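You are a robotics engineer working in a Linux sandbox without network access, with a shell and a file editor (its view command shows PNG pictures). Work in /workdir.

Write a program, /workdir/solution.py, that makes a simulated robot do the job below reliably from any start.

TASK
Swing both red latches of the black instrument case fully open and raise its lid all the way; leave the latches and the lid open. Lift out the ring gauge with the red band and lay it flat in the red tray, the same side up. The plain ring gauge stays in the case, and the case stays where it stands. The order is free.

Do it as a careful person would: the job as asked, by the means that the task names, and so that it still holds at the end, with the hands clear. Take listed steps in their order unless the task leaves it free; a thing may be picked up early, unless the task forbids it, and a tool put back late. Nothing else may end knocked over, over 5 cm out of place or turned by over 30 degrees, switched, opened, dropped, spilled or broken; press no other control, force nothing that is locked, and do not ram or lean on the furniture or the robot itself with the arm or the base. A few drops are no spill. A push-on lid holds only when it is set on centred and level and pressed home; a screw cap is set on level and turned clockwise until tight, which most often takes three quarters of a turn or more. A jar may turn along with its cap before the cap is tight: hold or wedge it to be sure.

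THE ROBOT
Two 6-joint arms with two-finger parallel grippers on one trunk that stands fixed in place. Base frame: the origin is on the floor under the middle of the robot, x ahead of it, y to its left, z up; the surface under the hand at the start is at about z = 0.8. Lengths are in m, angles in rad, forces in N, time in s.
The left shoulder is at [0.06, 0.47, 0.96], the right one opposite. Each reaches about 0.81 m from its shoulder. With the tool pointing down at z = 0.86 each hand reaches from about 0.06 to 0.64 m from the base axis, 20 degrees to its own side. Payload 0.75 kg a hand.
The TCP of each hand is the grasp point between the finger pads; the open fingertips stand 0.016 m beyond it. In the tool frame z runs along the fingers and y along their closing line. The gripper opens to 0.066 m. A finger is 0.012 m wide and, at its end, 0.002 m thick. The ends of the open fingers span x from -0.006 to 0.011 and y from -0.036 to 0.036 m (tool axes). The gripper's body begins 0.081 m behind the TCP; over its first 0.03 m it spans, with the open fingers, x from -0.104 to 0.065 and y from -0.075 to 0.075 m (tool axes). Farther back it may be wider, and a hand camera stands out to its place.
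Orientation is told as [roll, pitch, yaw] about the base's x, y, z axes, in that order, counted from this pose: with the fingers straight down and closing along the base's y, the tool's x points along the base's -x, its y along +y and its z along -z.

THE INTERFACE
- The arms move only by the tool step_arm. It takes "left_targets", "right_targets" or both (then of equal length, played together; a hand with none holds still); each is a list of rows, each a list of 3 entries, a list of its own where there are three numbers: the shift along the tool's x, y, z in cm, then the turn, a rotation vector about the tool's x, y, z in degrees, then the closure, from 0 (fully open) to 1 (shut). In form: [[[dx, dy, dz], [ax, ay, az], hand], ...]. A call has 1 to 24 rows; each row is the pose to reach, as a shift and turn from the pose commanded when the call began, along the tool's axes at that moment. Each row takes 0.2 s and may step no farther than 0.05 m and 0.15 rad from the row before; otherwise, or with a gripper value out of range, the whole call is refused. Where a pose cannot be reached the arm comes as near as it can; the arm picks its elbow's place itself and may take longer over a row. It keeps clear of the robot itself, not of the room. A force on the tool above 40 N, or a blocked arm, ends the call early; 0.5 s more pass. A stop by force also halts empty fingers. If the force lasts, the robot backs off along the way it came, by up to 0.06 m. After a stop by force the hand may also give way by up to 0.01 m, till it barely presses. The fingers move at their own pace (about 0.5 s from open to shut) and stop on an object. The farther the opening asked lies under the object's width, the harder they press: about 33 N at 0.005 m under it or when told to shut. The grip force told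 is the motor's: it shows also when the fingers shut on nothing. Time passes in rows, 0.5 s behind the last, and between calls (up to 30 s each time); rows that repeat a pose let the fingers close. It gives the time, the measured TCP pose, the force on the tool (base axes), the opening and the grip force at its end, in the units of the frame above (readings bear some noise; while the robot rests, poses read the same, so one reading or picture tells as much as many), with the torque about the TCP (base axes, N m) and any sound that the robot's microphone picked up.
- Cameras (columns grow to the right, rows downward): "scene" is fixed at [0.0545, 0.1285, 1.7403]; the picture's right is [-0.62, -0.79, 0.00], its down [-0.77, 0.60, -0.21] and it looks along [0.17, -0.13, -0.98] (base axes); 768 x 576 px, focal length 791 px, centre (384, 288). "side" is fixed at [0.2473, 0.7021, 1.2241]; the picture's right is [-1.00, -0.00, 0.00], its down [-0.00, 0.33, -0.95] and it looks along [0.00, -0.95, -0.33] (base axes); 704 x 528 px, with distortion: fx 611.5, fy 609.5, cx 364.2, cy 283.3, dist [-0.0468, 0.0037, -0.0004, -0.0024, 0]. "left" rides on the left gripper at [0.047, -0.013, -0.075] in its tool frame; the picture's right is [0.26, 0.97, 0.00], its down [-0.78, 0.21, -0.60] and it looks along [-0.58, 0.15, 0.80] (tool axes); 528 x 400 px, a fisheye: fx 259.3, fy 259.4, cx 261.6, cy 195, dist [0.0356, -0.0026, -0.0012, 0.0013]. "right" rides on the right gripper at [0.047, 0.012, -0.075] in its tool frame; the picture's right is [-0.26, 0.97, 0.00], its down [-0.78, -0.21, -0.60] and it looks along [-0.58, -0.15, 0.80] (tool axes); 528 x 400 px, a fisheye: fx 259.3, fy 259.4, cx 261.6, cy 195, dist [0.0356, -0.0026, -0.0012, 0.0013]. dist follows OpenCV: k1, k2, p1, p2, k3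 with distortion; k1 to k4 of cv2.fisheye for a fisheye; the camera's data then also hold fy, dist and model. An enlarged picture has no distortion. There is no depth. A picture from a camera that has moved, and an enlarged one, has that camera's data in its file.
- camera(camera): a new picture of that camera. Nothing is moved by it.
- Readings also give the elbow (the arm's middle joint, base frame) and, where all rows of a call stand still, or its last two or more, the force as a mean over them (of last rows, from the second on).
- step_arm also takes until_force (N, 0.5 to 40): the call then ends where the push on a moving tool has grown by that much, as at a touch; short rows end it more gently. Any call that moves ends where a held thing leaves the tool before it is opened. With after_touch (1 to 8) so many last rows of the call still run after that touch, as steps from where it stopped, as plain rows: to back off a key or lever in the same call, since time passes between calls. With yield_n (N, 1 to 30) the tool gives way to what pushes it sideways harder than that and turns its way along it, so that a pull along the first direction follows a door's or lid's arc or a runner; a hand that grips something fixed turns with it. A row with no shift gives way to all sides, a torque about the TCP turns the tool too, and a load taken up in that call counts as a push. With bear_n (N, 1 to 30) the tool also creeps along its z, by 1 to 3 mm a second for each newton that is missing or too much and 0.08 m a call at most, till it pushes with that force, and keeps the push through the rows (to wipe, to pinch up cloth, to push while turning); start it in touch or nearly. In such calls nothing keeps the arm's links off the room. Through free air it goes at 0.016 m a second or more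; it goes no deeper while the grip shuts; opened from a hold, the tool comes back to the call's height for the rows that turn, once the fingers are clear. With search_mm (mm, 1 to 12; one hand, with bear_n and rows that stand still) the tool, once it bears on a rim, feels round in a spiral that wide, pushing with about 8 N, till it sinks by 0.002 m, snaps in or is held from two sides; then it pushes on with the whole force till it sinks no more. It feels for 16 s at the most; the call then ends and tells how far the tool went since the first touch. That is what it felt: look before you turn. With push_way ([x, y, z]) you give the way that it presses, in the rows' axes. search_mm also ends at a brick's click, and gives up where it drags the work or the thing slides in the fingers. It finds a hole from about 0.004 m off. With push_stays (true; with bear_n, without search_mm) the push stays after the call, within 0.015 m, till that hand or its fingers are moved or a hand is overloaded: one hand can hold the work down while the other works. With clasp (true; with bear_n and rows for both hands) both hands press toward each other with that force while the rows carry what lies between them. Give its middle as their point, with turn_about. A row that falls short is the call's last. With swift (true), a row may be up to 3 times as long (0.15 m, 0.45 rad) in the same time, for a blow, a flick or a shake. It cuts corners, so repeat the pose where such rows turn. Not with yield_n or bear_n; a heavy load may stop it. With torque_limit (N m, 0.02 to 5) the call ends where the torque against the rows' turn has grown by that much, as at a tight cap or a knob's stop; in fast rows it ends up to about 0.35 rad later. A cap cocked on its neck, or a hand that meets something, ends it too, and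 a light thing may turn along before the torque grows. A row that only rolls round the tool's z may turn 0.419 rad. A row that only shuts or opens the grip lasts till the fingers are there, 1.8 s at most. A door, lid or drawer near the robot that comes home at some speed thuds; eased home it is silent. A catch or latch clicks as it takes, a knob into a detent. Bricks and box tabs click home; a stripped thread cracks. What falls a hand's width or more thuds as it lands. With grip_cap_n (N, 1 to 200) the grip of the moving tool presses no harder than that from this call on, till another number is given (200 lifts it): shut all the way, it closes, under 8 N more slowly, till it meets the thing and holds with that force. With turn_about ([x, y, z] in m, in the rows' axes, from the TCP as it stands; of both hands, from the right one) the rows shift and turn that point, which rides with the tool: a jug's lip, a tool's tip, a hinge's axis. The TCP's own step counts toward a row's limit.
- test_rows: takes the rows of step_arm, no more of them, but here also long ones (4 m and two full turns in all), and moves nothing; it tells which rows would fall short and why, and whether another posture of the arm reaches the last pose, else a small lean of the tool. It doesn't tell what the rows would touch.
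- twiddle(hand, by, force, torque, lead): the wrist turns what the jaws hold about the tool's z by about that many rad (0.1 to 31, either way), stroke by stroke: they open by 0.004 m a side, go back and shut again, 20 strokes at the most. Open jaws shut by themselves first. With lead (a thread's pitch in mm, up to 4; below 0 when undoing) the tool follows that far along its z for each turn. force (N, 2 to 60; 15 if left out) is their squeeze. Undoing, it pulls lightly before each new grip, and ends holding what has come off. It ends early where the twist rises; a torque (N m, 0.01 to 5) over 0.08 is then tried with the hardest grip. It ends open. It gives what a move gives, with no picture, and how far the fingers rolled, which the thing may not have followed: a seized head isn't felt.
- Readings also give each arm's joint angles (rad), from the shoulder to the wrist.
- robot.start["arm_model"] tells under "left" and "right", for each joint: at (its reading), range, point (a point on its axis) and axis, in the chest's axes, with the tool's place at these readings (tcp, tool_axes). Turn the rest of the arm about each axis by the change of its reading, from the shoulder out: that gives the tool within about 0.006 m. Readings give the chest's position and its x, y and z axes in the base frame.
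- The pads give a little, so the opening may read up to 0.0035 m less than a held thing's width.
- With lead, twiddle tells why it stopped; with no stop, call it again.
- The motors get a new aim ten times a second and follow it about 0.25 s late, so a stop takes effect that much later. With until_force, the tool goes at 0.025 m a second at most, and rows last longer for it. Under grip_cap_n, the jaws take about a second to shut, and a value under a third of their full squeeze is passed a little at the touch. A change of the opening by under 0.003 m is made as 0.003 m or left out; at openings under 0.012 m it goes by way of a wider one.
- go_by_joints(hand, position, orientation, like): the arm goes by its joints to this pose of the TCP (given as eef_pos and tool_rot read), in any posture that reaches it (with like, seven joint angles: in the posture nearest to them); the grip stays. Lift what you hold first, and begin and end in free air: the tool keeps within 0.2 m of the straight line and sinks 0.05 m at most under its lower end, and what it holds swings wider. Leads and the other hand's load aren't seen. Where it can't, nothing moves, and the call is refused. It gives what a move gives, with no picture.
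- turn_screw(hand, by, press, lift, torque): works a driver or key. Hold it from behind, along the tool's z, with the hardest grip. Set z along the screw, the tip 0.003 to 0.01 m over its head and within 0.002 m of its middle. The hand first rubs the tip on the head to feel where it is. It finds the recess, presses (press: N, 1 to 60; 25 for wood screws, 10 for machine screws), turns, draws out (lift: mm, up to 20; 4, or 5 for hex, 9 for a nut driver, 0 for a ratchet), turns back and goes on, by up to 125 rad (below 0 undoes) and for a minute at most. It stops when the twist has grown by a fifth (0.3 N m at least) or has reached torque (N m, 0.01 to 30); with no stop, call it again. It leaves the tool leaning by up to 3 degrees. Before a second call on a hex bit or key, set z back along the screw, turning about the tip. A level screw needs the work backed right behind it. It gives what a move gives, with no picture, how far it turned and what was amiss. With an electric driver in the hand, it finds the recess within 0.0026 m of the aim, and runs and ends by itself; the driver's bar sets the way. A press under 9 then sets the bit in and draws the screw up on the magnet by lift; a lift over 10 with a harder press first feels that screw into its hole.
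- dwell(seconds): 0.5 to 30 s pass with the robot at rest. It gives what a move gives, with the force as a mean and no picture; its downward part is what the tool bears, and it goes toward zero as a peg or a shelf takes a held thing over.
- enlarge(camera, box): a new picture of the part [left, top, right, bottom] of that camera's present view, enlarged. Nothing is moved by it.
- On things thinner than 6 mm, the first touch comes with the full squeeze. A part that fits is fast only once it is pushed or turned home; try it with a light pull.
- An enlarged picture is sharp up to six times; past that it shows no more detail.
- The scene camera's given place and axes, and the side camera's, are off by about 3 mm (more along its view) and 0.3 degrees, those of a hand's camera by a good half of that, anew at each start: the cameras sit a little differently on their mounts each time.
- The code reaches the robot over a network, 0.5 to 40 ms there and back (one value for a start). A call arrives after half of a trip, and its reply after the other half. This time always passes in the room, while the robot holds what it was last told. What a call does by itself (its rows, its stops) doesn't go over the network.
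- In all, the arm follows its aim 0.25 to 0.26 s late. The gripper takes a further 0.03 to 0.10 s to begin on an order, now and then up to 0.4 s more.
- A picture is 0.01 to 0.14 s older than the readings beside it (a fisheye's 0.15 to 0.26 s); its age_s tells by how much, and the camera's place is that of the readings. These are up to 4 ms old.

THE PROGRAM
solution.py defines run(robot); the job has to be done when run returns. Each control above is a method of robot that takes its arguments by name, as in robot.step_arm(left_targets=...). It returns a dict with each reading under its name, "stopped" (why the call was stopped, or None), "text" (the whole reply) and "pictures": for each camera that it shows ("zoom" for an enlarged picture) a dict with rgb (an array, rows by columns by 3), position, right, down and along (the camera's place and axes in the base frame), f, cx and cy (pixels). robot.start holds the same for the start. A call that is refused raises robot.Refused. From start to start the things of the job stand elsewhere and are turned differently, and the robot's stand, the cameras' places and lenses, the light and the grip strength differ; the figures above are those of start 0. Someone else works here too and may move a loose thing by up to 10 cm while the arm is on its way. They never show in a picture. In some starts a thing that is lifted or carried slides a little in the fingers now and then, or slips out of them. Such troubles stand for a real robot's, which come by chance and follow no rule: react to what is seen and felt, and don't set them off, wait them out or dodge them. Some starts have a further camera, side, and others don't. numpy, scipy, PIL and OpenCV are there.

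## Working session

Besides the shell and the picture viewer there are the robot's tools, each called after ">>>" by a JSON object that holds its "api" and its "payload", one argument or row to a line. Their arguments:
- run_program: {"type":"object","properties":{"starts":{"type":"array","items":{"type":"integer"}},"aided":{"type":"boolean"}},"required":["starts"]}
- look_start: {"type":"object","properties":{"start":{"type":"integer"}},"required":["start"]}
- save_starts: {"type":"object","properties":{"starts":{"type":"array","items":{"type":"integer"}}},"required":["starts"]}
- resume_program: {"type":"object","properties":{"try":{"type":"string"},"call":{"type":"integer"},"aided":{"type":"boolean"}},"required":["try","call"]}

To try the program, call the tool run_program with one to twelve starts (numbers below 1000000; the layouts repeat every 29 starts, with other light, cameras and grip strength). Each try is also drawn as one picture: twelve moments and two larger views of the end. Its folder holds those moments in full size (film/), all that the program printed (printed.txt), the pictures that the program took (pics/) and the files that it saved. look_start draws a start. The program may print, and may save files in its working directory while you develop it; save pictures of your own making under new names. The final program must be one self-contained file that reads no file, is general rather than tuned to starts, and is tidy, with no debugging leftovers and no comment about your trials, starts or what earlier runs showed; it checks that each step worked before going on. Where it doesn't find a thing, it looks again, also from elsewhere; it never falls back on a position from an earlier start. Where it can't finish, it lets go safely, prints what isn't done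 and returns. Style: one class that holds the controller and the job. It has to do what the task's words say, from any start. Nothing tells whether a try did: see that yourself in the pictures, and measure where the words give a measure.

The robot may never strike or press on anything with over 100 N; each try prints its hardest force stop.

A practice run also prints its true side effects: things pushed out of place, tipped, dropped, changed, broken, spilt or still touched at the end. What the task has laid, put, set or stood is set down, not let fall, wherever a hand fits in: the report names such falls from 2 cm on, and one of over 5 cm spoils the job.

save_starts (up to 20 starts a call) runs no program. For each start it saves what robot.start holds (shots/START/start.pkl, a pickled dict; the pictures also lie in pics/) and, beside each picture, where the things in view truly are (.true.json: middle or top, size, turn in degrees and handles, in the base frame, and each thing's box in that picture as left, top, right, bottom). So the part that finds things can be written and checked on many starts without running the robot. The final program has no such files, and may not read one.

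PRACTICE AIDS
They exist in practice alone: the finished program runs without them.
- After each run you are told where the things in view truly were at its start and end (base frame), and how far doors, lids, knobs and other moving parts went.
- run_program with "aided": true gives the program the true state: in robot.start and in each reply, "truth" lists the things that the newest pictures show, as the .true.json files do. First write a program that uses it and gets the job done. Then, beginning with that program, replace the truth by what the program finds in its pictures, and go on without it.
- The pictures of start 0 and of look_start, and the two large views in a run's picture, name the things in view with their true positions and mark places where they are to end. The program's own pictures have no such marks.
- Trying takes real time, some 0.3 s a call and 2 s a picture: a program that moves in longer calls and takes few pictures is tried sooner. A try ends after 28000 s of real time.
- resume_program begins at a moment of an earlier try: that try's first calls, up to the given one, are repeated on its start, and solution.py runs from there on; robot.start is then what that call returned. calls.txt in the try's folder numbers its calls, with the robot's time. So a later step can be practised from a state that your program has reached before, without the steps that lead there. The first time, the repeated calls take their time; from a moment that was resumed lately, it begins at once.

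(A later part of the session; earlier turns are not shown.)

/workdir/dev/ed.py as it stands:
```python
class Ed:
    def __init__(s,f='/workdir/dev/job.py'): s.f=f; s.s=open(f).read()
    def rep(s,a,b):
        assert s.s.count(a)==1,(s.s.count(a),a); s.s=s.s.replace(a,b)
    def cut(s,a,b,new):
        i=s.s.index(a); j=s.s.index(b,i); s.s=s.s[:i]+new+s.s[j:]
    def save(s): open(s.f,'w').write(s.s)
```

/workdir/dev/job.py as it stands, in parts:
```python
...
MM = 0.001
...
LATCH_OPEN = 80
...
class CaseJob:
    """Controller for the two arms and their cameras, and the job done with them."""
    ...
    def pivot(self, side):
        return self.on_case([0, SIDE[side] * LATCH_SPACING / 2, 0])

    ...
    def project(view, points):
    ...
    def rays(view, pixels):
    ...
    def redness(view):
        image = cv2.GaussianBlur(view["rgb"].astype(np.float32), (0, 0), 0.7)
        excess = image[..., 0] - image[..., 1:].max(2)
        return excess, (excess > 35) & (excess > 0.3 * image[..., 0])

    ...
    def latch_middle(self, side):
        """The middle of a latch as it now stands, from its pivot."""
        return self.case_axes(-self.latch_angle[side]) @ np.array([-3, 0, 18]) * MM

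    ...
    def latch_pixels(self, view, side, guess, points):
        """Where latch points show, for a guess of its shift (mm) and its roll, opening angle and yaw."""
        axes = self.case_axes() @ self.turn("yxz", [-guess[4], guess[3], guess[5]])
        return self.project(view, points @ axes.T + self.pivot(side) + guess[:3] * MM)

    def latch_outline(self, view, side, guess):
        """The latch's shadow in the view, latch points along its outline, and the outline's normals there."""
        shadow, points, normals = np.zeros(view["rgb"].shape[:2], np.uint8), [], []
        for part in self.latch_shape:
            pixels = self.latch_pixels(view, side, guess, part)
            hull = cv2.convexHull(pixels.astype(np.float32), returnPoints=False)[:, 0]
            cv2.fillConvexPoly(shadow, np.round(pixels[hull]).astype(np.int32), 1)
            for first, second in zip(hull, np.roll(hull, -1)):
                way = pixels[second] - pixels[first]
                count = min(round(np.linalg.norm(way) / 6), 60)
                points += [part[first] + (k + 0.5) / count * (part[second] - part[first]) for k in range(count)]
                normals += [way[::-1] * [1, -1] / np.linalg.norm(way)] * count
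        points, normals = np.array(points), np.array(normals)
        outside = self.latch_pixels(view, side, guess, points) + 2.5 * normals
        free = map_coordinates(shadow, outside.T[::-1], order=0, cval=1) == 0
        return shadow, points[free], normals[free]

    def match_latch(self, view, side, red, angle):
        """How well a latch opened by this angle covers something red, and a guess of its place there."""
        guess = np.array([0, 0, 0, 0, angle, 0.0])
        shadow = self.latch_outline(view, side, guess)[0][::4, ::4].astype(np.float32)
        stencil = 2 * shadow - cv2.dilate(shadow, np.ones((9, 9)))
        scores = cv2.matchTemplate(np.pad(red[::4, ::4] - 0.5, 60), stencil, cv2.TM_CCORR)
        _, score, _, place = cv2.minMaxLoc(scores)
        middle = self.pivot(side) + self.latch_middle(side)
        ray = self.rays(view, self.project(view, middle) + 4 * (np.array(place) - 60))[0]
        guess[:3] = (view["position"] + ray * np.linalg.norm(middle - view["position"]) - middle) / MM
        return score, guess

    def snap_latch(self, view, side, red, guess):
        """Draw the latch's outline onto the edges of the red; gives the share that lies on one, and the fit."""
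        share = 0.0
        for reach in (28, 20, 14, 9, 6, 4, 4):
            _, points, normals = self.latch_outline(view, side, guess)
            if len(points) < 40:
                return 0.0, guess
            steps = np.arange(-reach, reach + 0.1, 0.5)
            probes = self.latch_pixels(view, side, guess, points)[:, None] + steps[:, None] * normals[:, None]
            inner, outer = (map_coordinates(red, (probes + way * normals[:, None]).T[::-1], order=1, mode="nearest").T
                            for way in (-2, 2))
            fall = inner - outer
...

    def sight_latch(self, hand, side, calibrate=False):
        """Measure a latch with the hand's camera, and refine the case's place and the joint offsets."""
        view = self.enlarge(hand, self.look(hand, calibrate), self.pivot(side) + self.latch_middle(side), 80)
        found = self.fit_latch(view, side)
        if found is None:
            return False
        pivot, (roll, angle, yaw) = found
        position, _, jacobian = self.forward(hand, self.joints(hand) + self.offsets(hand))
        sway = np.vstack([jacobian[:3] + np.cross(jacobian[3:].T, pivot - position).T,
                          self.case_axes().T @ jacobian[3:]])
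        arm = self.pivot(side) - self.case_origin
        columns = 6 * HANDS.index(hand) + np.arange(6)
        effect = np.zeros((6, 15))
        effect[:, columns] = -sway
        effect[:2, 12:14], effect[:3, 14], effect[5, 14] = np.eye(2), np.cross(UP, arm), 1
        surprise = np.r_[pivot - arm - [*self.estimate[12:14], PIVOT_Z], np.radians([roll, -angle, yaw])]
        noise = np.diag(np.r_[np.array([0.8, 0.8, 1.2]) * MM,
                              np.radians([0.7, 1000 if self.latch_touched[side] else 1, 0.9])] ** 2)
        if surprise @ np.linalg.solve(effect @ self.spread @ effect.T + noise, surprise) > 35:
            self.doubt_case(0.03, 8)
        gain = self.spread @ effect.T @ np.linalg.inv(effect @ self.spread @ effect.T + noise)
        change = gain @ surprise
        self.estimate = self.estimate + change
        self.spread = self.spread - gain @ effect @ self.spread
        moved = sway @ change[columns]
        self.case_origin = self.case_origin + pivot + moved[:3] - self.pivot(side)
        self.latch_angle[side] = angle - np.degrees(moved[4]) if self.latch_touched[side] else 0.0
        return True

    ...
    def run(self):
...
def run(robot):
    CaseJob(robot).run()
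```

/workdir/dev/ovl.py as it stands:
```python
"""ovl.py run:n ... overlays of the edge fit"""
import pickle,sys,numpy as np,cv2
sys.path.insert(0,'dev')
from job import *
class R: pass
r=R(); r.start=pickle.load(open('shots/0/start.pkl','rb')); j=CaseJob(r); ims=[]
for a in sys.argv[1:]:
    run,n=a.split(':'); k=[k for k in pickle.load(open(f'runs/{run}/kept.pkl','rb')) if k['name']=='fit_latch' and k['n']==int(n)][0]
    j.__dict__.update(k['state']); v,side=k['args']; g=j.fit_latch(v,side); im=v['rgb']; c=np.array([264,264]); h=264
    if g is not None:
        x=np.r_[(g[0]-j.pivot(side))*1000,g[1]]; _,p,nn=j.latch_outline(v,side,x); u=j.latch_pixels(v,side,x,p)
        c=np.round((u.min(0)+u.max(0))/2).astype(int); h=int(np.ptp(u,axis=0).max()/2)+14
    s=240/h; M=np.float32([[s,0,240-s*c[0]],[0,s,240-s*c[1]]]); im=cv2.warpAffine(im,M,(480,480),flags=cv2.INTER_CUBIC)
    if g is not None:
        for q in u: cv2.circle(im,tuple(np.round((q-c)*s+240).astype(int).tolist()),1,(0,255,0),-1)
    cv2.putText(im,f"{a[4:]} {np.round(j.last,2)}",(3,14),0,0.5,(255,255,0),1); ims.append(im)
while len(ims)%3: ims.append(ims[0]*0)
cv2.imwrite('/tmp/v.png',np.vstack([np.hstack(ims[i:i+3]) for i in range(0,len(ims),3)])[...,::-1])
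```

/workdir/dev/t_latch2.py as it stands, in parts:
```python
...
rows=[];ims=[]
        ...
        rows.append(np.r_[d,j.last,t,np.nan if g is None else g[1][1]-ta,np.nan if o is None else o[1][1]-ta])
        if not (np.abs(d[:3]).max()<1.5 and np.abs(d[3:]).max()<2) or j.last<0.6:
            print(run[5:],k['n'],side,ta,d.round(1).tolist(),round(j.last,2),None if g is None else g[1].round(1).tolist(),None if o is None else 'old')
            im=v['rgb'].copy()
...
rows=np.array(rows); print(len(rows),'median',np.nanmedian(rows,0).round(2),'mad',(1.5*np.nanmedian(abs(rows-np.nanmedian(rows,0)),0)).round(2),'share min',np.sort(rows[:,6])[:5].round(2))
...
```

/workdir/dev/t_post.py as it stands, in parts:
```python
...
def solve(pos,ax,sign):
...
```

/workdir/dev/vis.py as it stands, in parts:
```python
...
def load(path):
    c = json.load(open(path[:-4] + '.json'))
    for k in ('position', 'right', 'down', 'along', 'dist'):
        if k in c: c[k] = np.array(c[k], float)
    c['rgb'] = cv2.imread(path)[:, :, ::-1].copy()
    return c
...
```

View /tmp/v.png

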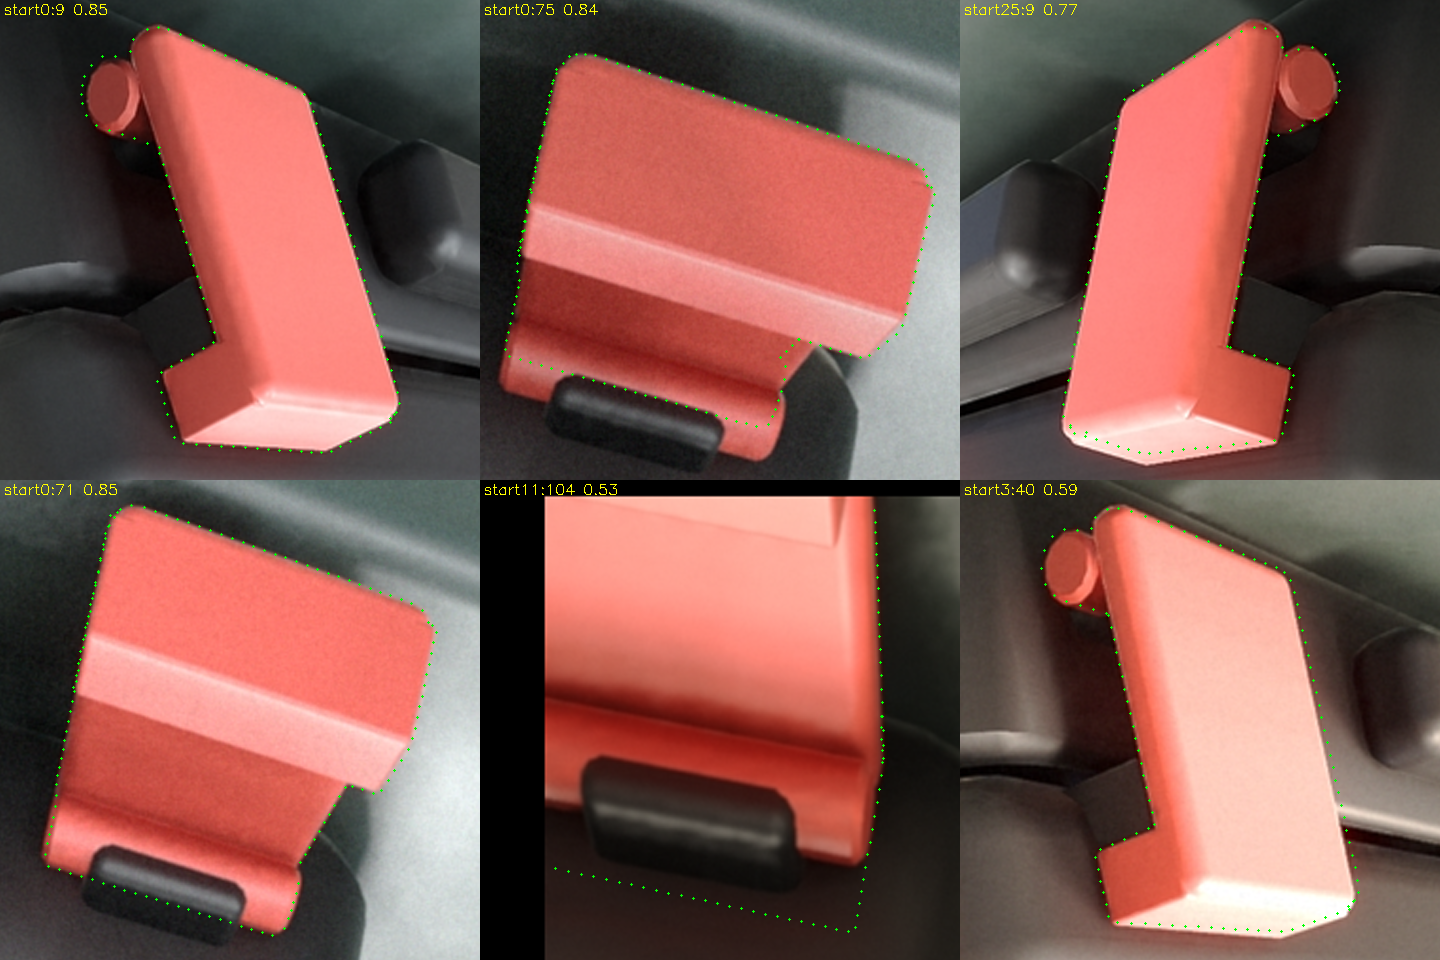

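```bash
cd /workdir && python3 - <<'E'
import sys; sys.path.insert(0,'dev')
from ed import Ed
e=Ed()
e.cut('    def latch_outline(','    def sight_latch(','''    def latch_outline(self, view, side, guess):
        """The latch's shadow in the view, latch points along its outline, and the outline's normals there."""
        shadow, points, normals = np.zeros(view["rgb"].shape[:2], np.uint8), [], []
        for part in self.latch_shape:
            pixels = self.latch_pixels(view, side, guess, part)
            hull = cv2.convexHull(pixels.astype(np.float32), returnPoints=False)[:, 0]
            cv2.fillConvexPoly(shadow, np.round(pixels[hull]).astype(np.int32), 1)
            for first, second in zip(hull, np.roll(hull, -1)):
                way = pixels[second] - pixels[first]
                count = min(round(np.linalg.norm(way) / 6), 60)
                points += [part[first] + (k + 0.5) / count * (part[second] - part[first]) for k in range(count)]
                normals += [way[::-1] * [1, -1] / np.linalg.norm(way)] * count
        points, normals = np.array(points), np.array(normals)
        outside = self.latch_pixels(view, side, guess, points) + 2.5 * normals
        on_bracket = (abs(points) < [0.0035, 0.0095, 0.0035]).all(1)
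        free = (map_coordinates(shadow, outside.T[::-1], order=0) == 0) & ~on_bracket
        return shadow, points[free], normals[free]

    def match_latch(self, view, side, excess, angle):
        """How well a latch opened by this angle covers something red, and a guess of its place there."""
        guess = np.array([0, 0, 0, 0, angle, 0.0])
        shadow = self.latch_outline(view, side, guess)[0][::4, ::4].astype(np.float32)
        stencil = 2 * shadow - cv2.dilate(shadow, np.ones((9, 9)))
        scores = cv2.matchTemplate(np.pad(np.clip(excess[::4, ::4] / 50 - 0.5, -0.5, 0.5), 60), stencil, cv2.TM_CCORR)
        _, score, _, place = cv2.minMaxLoc(scores)
        middle = self.pivot(side) + self.latch_middle(side)
        ray = self.rays(view, self.project(view, middle) + 4 * (np.array(place) - 60))[0]
        guess[:3] = (view["position"] + ray * np.linalg.norm(middle - view["position"]) - middle) / MM
        return score, guess

    def snap_latch(self, view, side, excess, guess):
        """Draw the latch's outline onto the edges of the red; gives the share that lies on one, and the fit."""
        bright = cv2.GaussianBlur(view["rgb"][..., 0].astype(np.float32), (0, 0), 0.7)
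        for reach in (30, 22, 16, 12, 8, 5, 4):
            _, points, normals = self.latch_outline(view, side, guess)
            steps = np.arange(-reach, reach + 0.1, 0.5)
            probes = self.latch_pixels(view, side, guess, points)[:, None] + steps[:, None] * normals[:, None]

            def sample(image, outward):
                return map_coordinates(image, (probes + outward * normals[:, None]).T[::-1], order=1, mode="nearest").T

            fall = np.maximum(1.5 * (sample(excess, -1.5) - sample(excess, 1.5)),
                              (sample(bright, -1.5) - sample(bright, 1.5)) * (sample(bright, -5) > 215))
            fall *= 1 - 0.8 * np.tanh(np.maximum(sample(excess, 5), 0) / 50)
            best = np.arange(len(points)), np.argmax(fall * (1 - 0.4 * (steps / reach) ** 2), axis=1)
            edge = fall[best] > 15

            def residuals(x):
                misses = np.sum((self.latch_pixels(view, side, x, points) - probes[best]) * normals, axis=1)
                return np.r_[misses[edge] / (0.5 + reach / 8), x[:3] / 25, x[[3, 5]] / 4, (x[4] - guess[4]) / 20]

            guess = least_squares(residuals, guess, loss="cauchy", max_nfev=12).x
        return np.sum(abs(residuals(guess)[:-6]) < 1.5) / max(len(points), 60), guess

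    def fit_latch(self, view, side):
        """Pivot, and roll, opening angle and yaw in the case's axes, of the latch in a close view."""
        excess, _ = self.redness(view)
        angles = range(0, LATCH_OPEN + 1, 10) if self.latch_touched[side] else (-4, 0, 4)
        matches = sorted((self.match_latch(view, side, excess, angle) for angle in angles), key=lambda match: -match[0])
        share, fit = max((self.snap_latch(view, side, excess, match[1]) for match in matches[:3]), key=lambda fit: fit[0])
        self.last = share
        if share < 0.6 or np.linalg.norm(fit[:3]) > 45:
            return None
        return self.pivot(side) + fit[:3] * MM, fit[3:]

''')
e.save()
t=Ed('/workdir/dev/t_latch2.py')
t.rep("if not (np.abs(d[:3]).max()<1.5 and np.abs(d[3:]).max()<2) or j.last<0.6:","if (o is not None and not (np.abs(d[:3]).max()<2 and np.abs(d[3:]).max()<3)) or j.last<0.7 or (ta>1 and abs(rows[-1][8])>2):")
t.rep("            print(run[5:]","            if len(ims)<25: print(run[5:]")
t.save()
E
python3 dev/t_latch2.py runs/021_* runs/022_*
```

```text
021_start0 67 left 80.0 [-0.5, -0.1, 1.6, -0.4, 2.4, 0.1] 0.97 [-0.4, 83.6, -0.6] old
021_start25 44 right 0.0 [-1.3, -2.7, 0.1, 0.4, -0.1, 0.8] 0.87 [-0.2, 0.4, 0.8] old
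021_start25 69 right 80.0 [-0.8, 0.0, 1.9, 0.2, 1.8, -0.2] 0.96 [0.4, 82.1, 0.9] old
022_start11 65 left 80.0 [-0.4, -0.1, 1.5, -0.6, 3.3, 0.1] 0.97 [0.2, 82.5, -0.3] old
022_start11 104 left 80.0 [nan, nan, nan, nan, nan, nan] 0.34 None None
022_start14 13 right 0.0 [-0.8, -2.0, 0.0, 0.1, 0.0, 1.2] 0.88 [-0.0, 0.5, 0.9] old
022_start14 67 left 80.0 [-0.5, -0.0, 1.2, -0.0, 2.0, 0.0] 0.97 [0.2, 82.8, -0.8] old
022_start19 67 left 80.0 [-0.6, -0.1, 1.6, 0.2, 2.2, 0.1] 0.95 [-0.1, 82.6, -0.7] old
022_start27 44 right 0.0 [-0.7, -2.1, 0.0, 0.2, 0.3, 1.6] 0.87 [0.0, 0.1, 1.0] old
022_start27 68 right 80.0 [-0.5, 0.0, 1.5, -0.2, 2.1, -0.1] 0.94 [0.1, 82.6, 0.5] old
022_start27 93 right 80.0 [nan, nan, nan, nan, nan, nan] 0.6 None old
022_start27 100 right 80.0 [nan, nan, nan, nan, nan, nan] 0.4 None old
022_start3 13 left 0.0 [-0.7, 2.0, -0.0, -0.2, 0.3, -1.6] 0.85 [-0.3, 2.7, -0.5] old
022_start3 31 left 80.0 [-0.5, 0.6, 0.4, -1.0, -0.3, -0.2] 0.96 [-0.6, 82.2, 0.8] old
022_start3 79 right 80.0 [-0.5, -0.0, 1.0, -0.1, 1.8, -0.3] 0.98 [0.4, 83.1, 1.3] old
022_start4 66 left 80.0 [-0.5, -0.1, 1.3, -0.1, 2.4, 0.0] 0.94 [-0.1, 83.8, 0.2] old
022_start4 74 left 80.0 [8.0, 0.0, -3.9, 4.1, 5.8, 0.3] 0.92 [0.2, 80.4, 0.2] old
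022_start4 85 left 80.0 [-0.6, -0.1, 1.8, 0.0, 2.2, 0.1] 0.97 [-0.1, 83.2, -1.5] old
022_start4 92 left 80.0 [7.9, -0.0, -3.9, 4.0, 5.6, 0.2] 0.93 [0.9, 80.3, -0.2] old
022_start4 102 left 80.0 [-0.4, -0.1, 1.4, 0.2, 2.5, 0.0] 0.96 [0.2, 83.0, -1.5] old
022_start4 108 left 80.0 [8.0, -0.0, -4.0, 3.9, 5.9, 0.2] 0.93 [1.2, 80.4, -0.2] old
022_start8 66 left 80.0 [-0.7, -0.2, 1.6, -0.1, 1.9, -0.1] 0.97 [0.3, 84.2, 0.6] old
154 median [-0.51 -0.03  0.51  0.17  0.17  0.16  0.92  0.18  0.38  0.3 ] mad [0.3  0.98 0.34 0.63 0.45 0.65 0.05 0.02 0.52 0.72] share min [0.34 0.4  0.6  0.76 0.79]
```

```bash
cd /workdir && python3 dev/ovl.py 022_start27:93 022_start27:100 021_start25:44 022_start8:66 021_start0:9 021_start0:71
```

```text
(no output)
```

View /tmp/v.png

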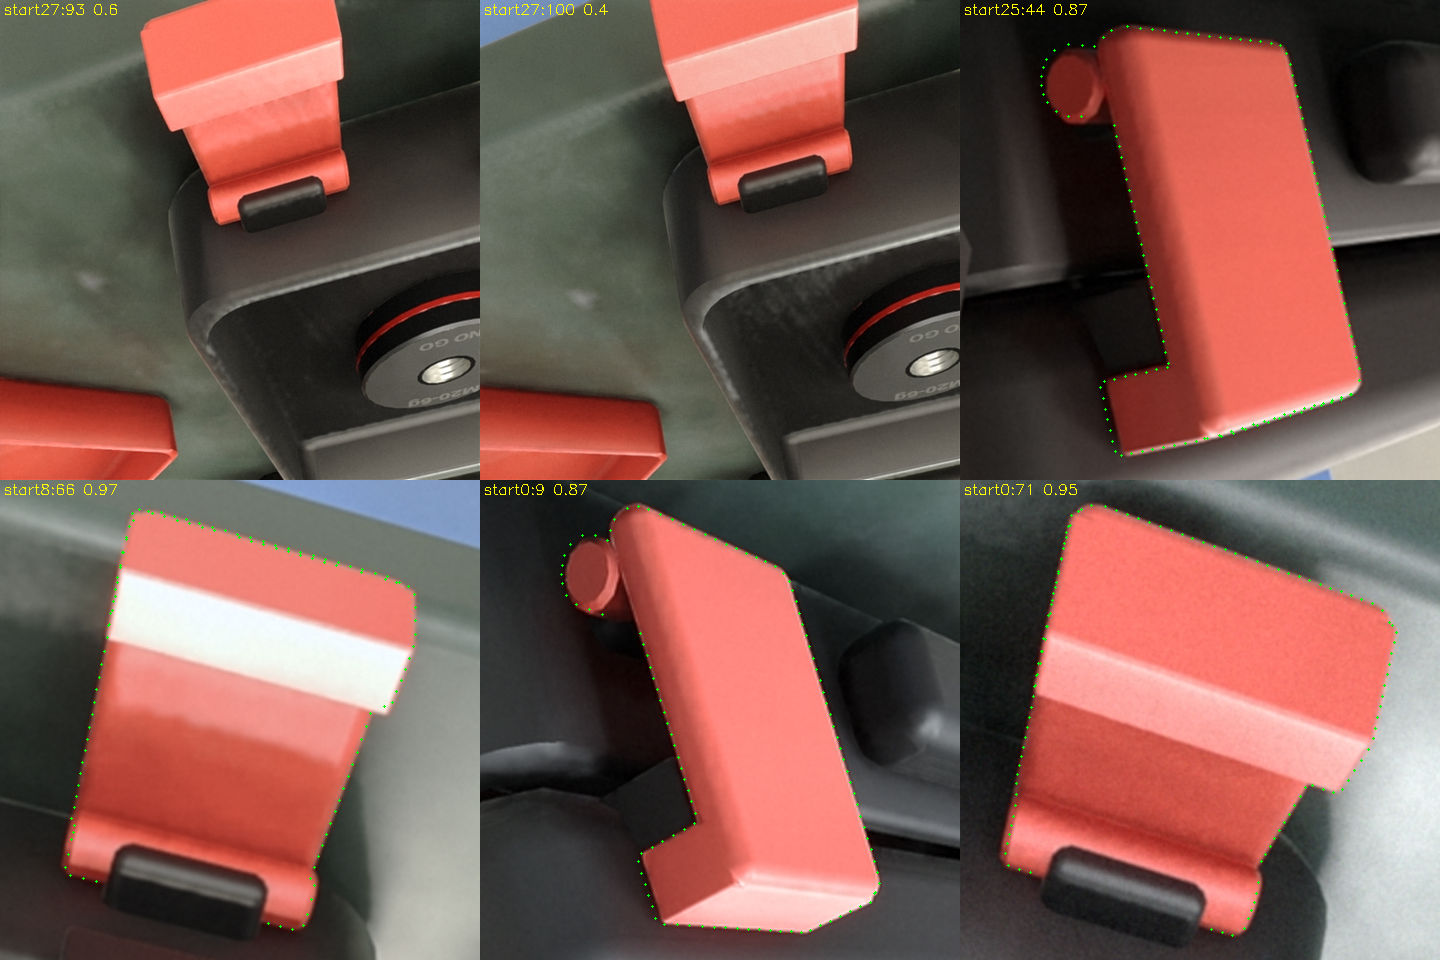

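```bash
cd /workdir && cat > dev/bundle.py <<'E'
import pickle,sys,glob,numpy as np,cv2,copy
sys.path.insert(0,'dev')
from job import *
class R: pass
r=R(); r.start=pickle.load(open('shots/0/start.pkl','rb')); j=CaseJob(r)
ball=np.array([w for w in itertools.product((-1,0,1),repeat=3) if any(w)],float); ball/=np.linalg.norm(ball,axis=1,keepdims=True)
names='px0 px1 pz0 pz1 pr hx0 hx1 hz0 hz1 hw pinr pinl'.split()
d=np.array([-8,-3.2,-3.4,34.5,2.1,-5.9,4,27.3,34.3,13.9,3.3,13.5])
def parts(d):
    px0,px1,pz0,pz1,pr,hx0,hx1,hz0,hz1,hw,pinr,pinl=d
    plate=np.array(list(itertools.product((px0+pr,px1-pr),(-14+pr,14-pr),(pz0+pr,pz1-pr))))
    hook=list(itertools.product((hx0,hx1),(-hw,hw),(hz0,hz1)))
    pin=[(pinr*np.cos(a),y,pinr*np.sin(a)) for a in np.arange(12)*np.pi/6 for y in (-pinl,pinl)]
    return [np.reshape(p,(-1,3))*MM for p in (plate[:,None]+pr*ball,hook,pin)]
V=[]
for run in sorted(glob.glob('runs/02[12]_*')):
    for k in pickle.load(open(f'{run}/kept.pkl','rb')):
        if k['name']=='fit_latch' and k['n']<80: V.append(k)
V=V[::2]; G=[]
for k in V:
    j.__dict__.update(k['state']); v,side=k['args']; g=j.fit_latch(v,side); G.append(None if g is None else np.r_[(g[0]-j.pivot(side))*1000,g[1]])
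for it in range(5):
    H=np.zeros((12,12)); b=np.zeros(12); tot=[]
    for i,k in enumerate(V):
        if G[i] is None: continue
        j.__dict__.update(k['state']); v,side=k['args']; j.latch_shape=parts(d); ex=j.redness(v)[0]
        sh,g=j.snap_latch(v,side,ex,G[i]); G[i]=g; tot.append(sh)
        _,P,N=j.latch_outline(v,side,g); U=j.latch_pixels(v,side,g,P); steps=np.arange(-5,5.1,.25); pr=U[:,None]+steps[:,None]*N[:,None]
        S=lambda o: map_coordinates(ex,(pr+o*N[:,None]).T[::-1],order=1,mode='nearest').T
        f=S(-1.5)-S(1.5); m=steps[f.argmax(1)]; ok=(f.max(1)>15)&(abs(m)<4.5)
        allp=np.vstack(j.latch_shape)
        def res(dd,gg):
            # each outline sample follows the part's supporting edge
            q=np.vstack(parts(dd)); return np.sum((j.latch_pixels(v,side,gg,W@q)-U)*N,1)
        W=np.zeros((len(P),len(allp))); o=0; E=[]
        for part in j.latch_shape:
            h=cv2.convexHull(j.latch_pixels(v,side,g,part).astype(np.float32),returnPoints=False)[:,0]+o; E+=list(zip(h,np.roll(h,-1))); o+=len(part)
        A=allp[[e[0] for e in E]]; B=allp[[e[1] for e in E]]
        for n,p in enumerate(P):
            t=np.clip(((p-A)*(B-A)).sum(1)/((B-A)**2).sum(1),0,1); e=np.argmin(np.linalg.norm(A+t[:,None]*(B-A)-p,axis=1)); W[n,E[e][0]]=1-t[e]; W[n,E[e][1]]=t[e]
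        Jd=np.array([res(d+.01*e,g)/.01 for e in np.eye(12)]).T; Jg=np.array([res(d,g+.01*e)/.01 for e in np.eye(6)]).T
        w=ok/np.sqrt(1+(m/1.5)**2); Jd*=w[:,None]; Jg*=w[:,None]; y=m*w
        Q=np.eye(len(P))-Jg@np.linalg.pinv(Jg); H+=Jd.T@Q@Jd; b+=Jd.T@Q@y
    d=d+np.linalg.solve(H+30*np.eye(12),b); print(np.mean(tot).round(3),dict(zip(names,d.round(2).tolist())))
E
python3 dev/bundle.py
```

```text
0.899 {'px0': -8.01, 'px1': -2.92, 'pz0': -3.85, 'pz1': 34.72, 'pr': 1.82, 'hx0': -6.02, 'hx1': 3.89, 'hz0': 27.4, 'hz1': 34.73, 'hw': 13.94, 'pinr': 3.36, 'pinl': 13.76}
0.978 {'px0': -7.95, 'px1': -2.86, 'pz0': -4.03, 'pz1': 34.73, 'pr': 1.75, 'hx0': -6.04, 'hx1': 3.96, 'hz0': 27.38, 'hz1': 34.78, 'hw': 13.96, 'pinr': 3.41, 'pinl': 13.84}
0.98 {'px0': -7.94, 'px1': -2.84, 'pz0': -4.07, 'pz1': 34.77, 'pr': 1.74, 'hx0': -6.11, 'hx1': 3.99, 'hz0': 27.41, 'hz1': 34.83, 'hw': 13.97, 'pinr': 3.42, 'pinl': 13.87}
0.979 {'px0': -7.93, 'px1': -2.84, 'pz0': -4.08, 'pz1': 34.8, 'pr': 1.73, 'hx0': -6.21, 'hx1': 4.0, 'hz0': 27.42, 'hz1': 34.84, 'hw': 13.97, 'pinr': 3.42, 'pinl': 13.88}
0.978 {'px0': -7.92, 'px1': -2.85, 'pz0': -4.07, 'pz1': 34.81, 'pr': 1.72, 'hx0': -6.34, 'hx1': 4.0, 'hz0': 27.42, 'hz1': 34.84, 'hw': 13.98, 'pinr': 3.42, 'pinl': 13.89}
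```

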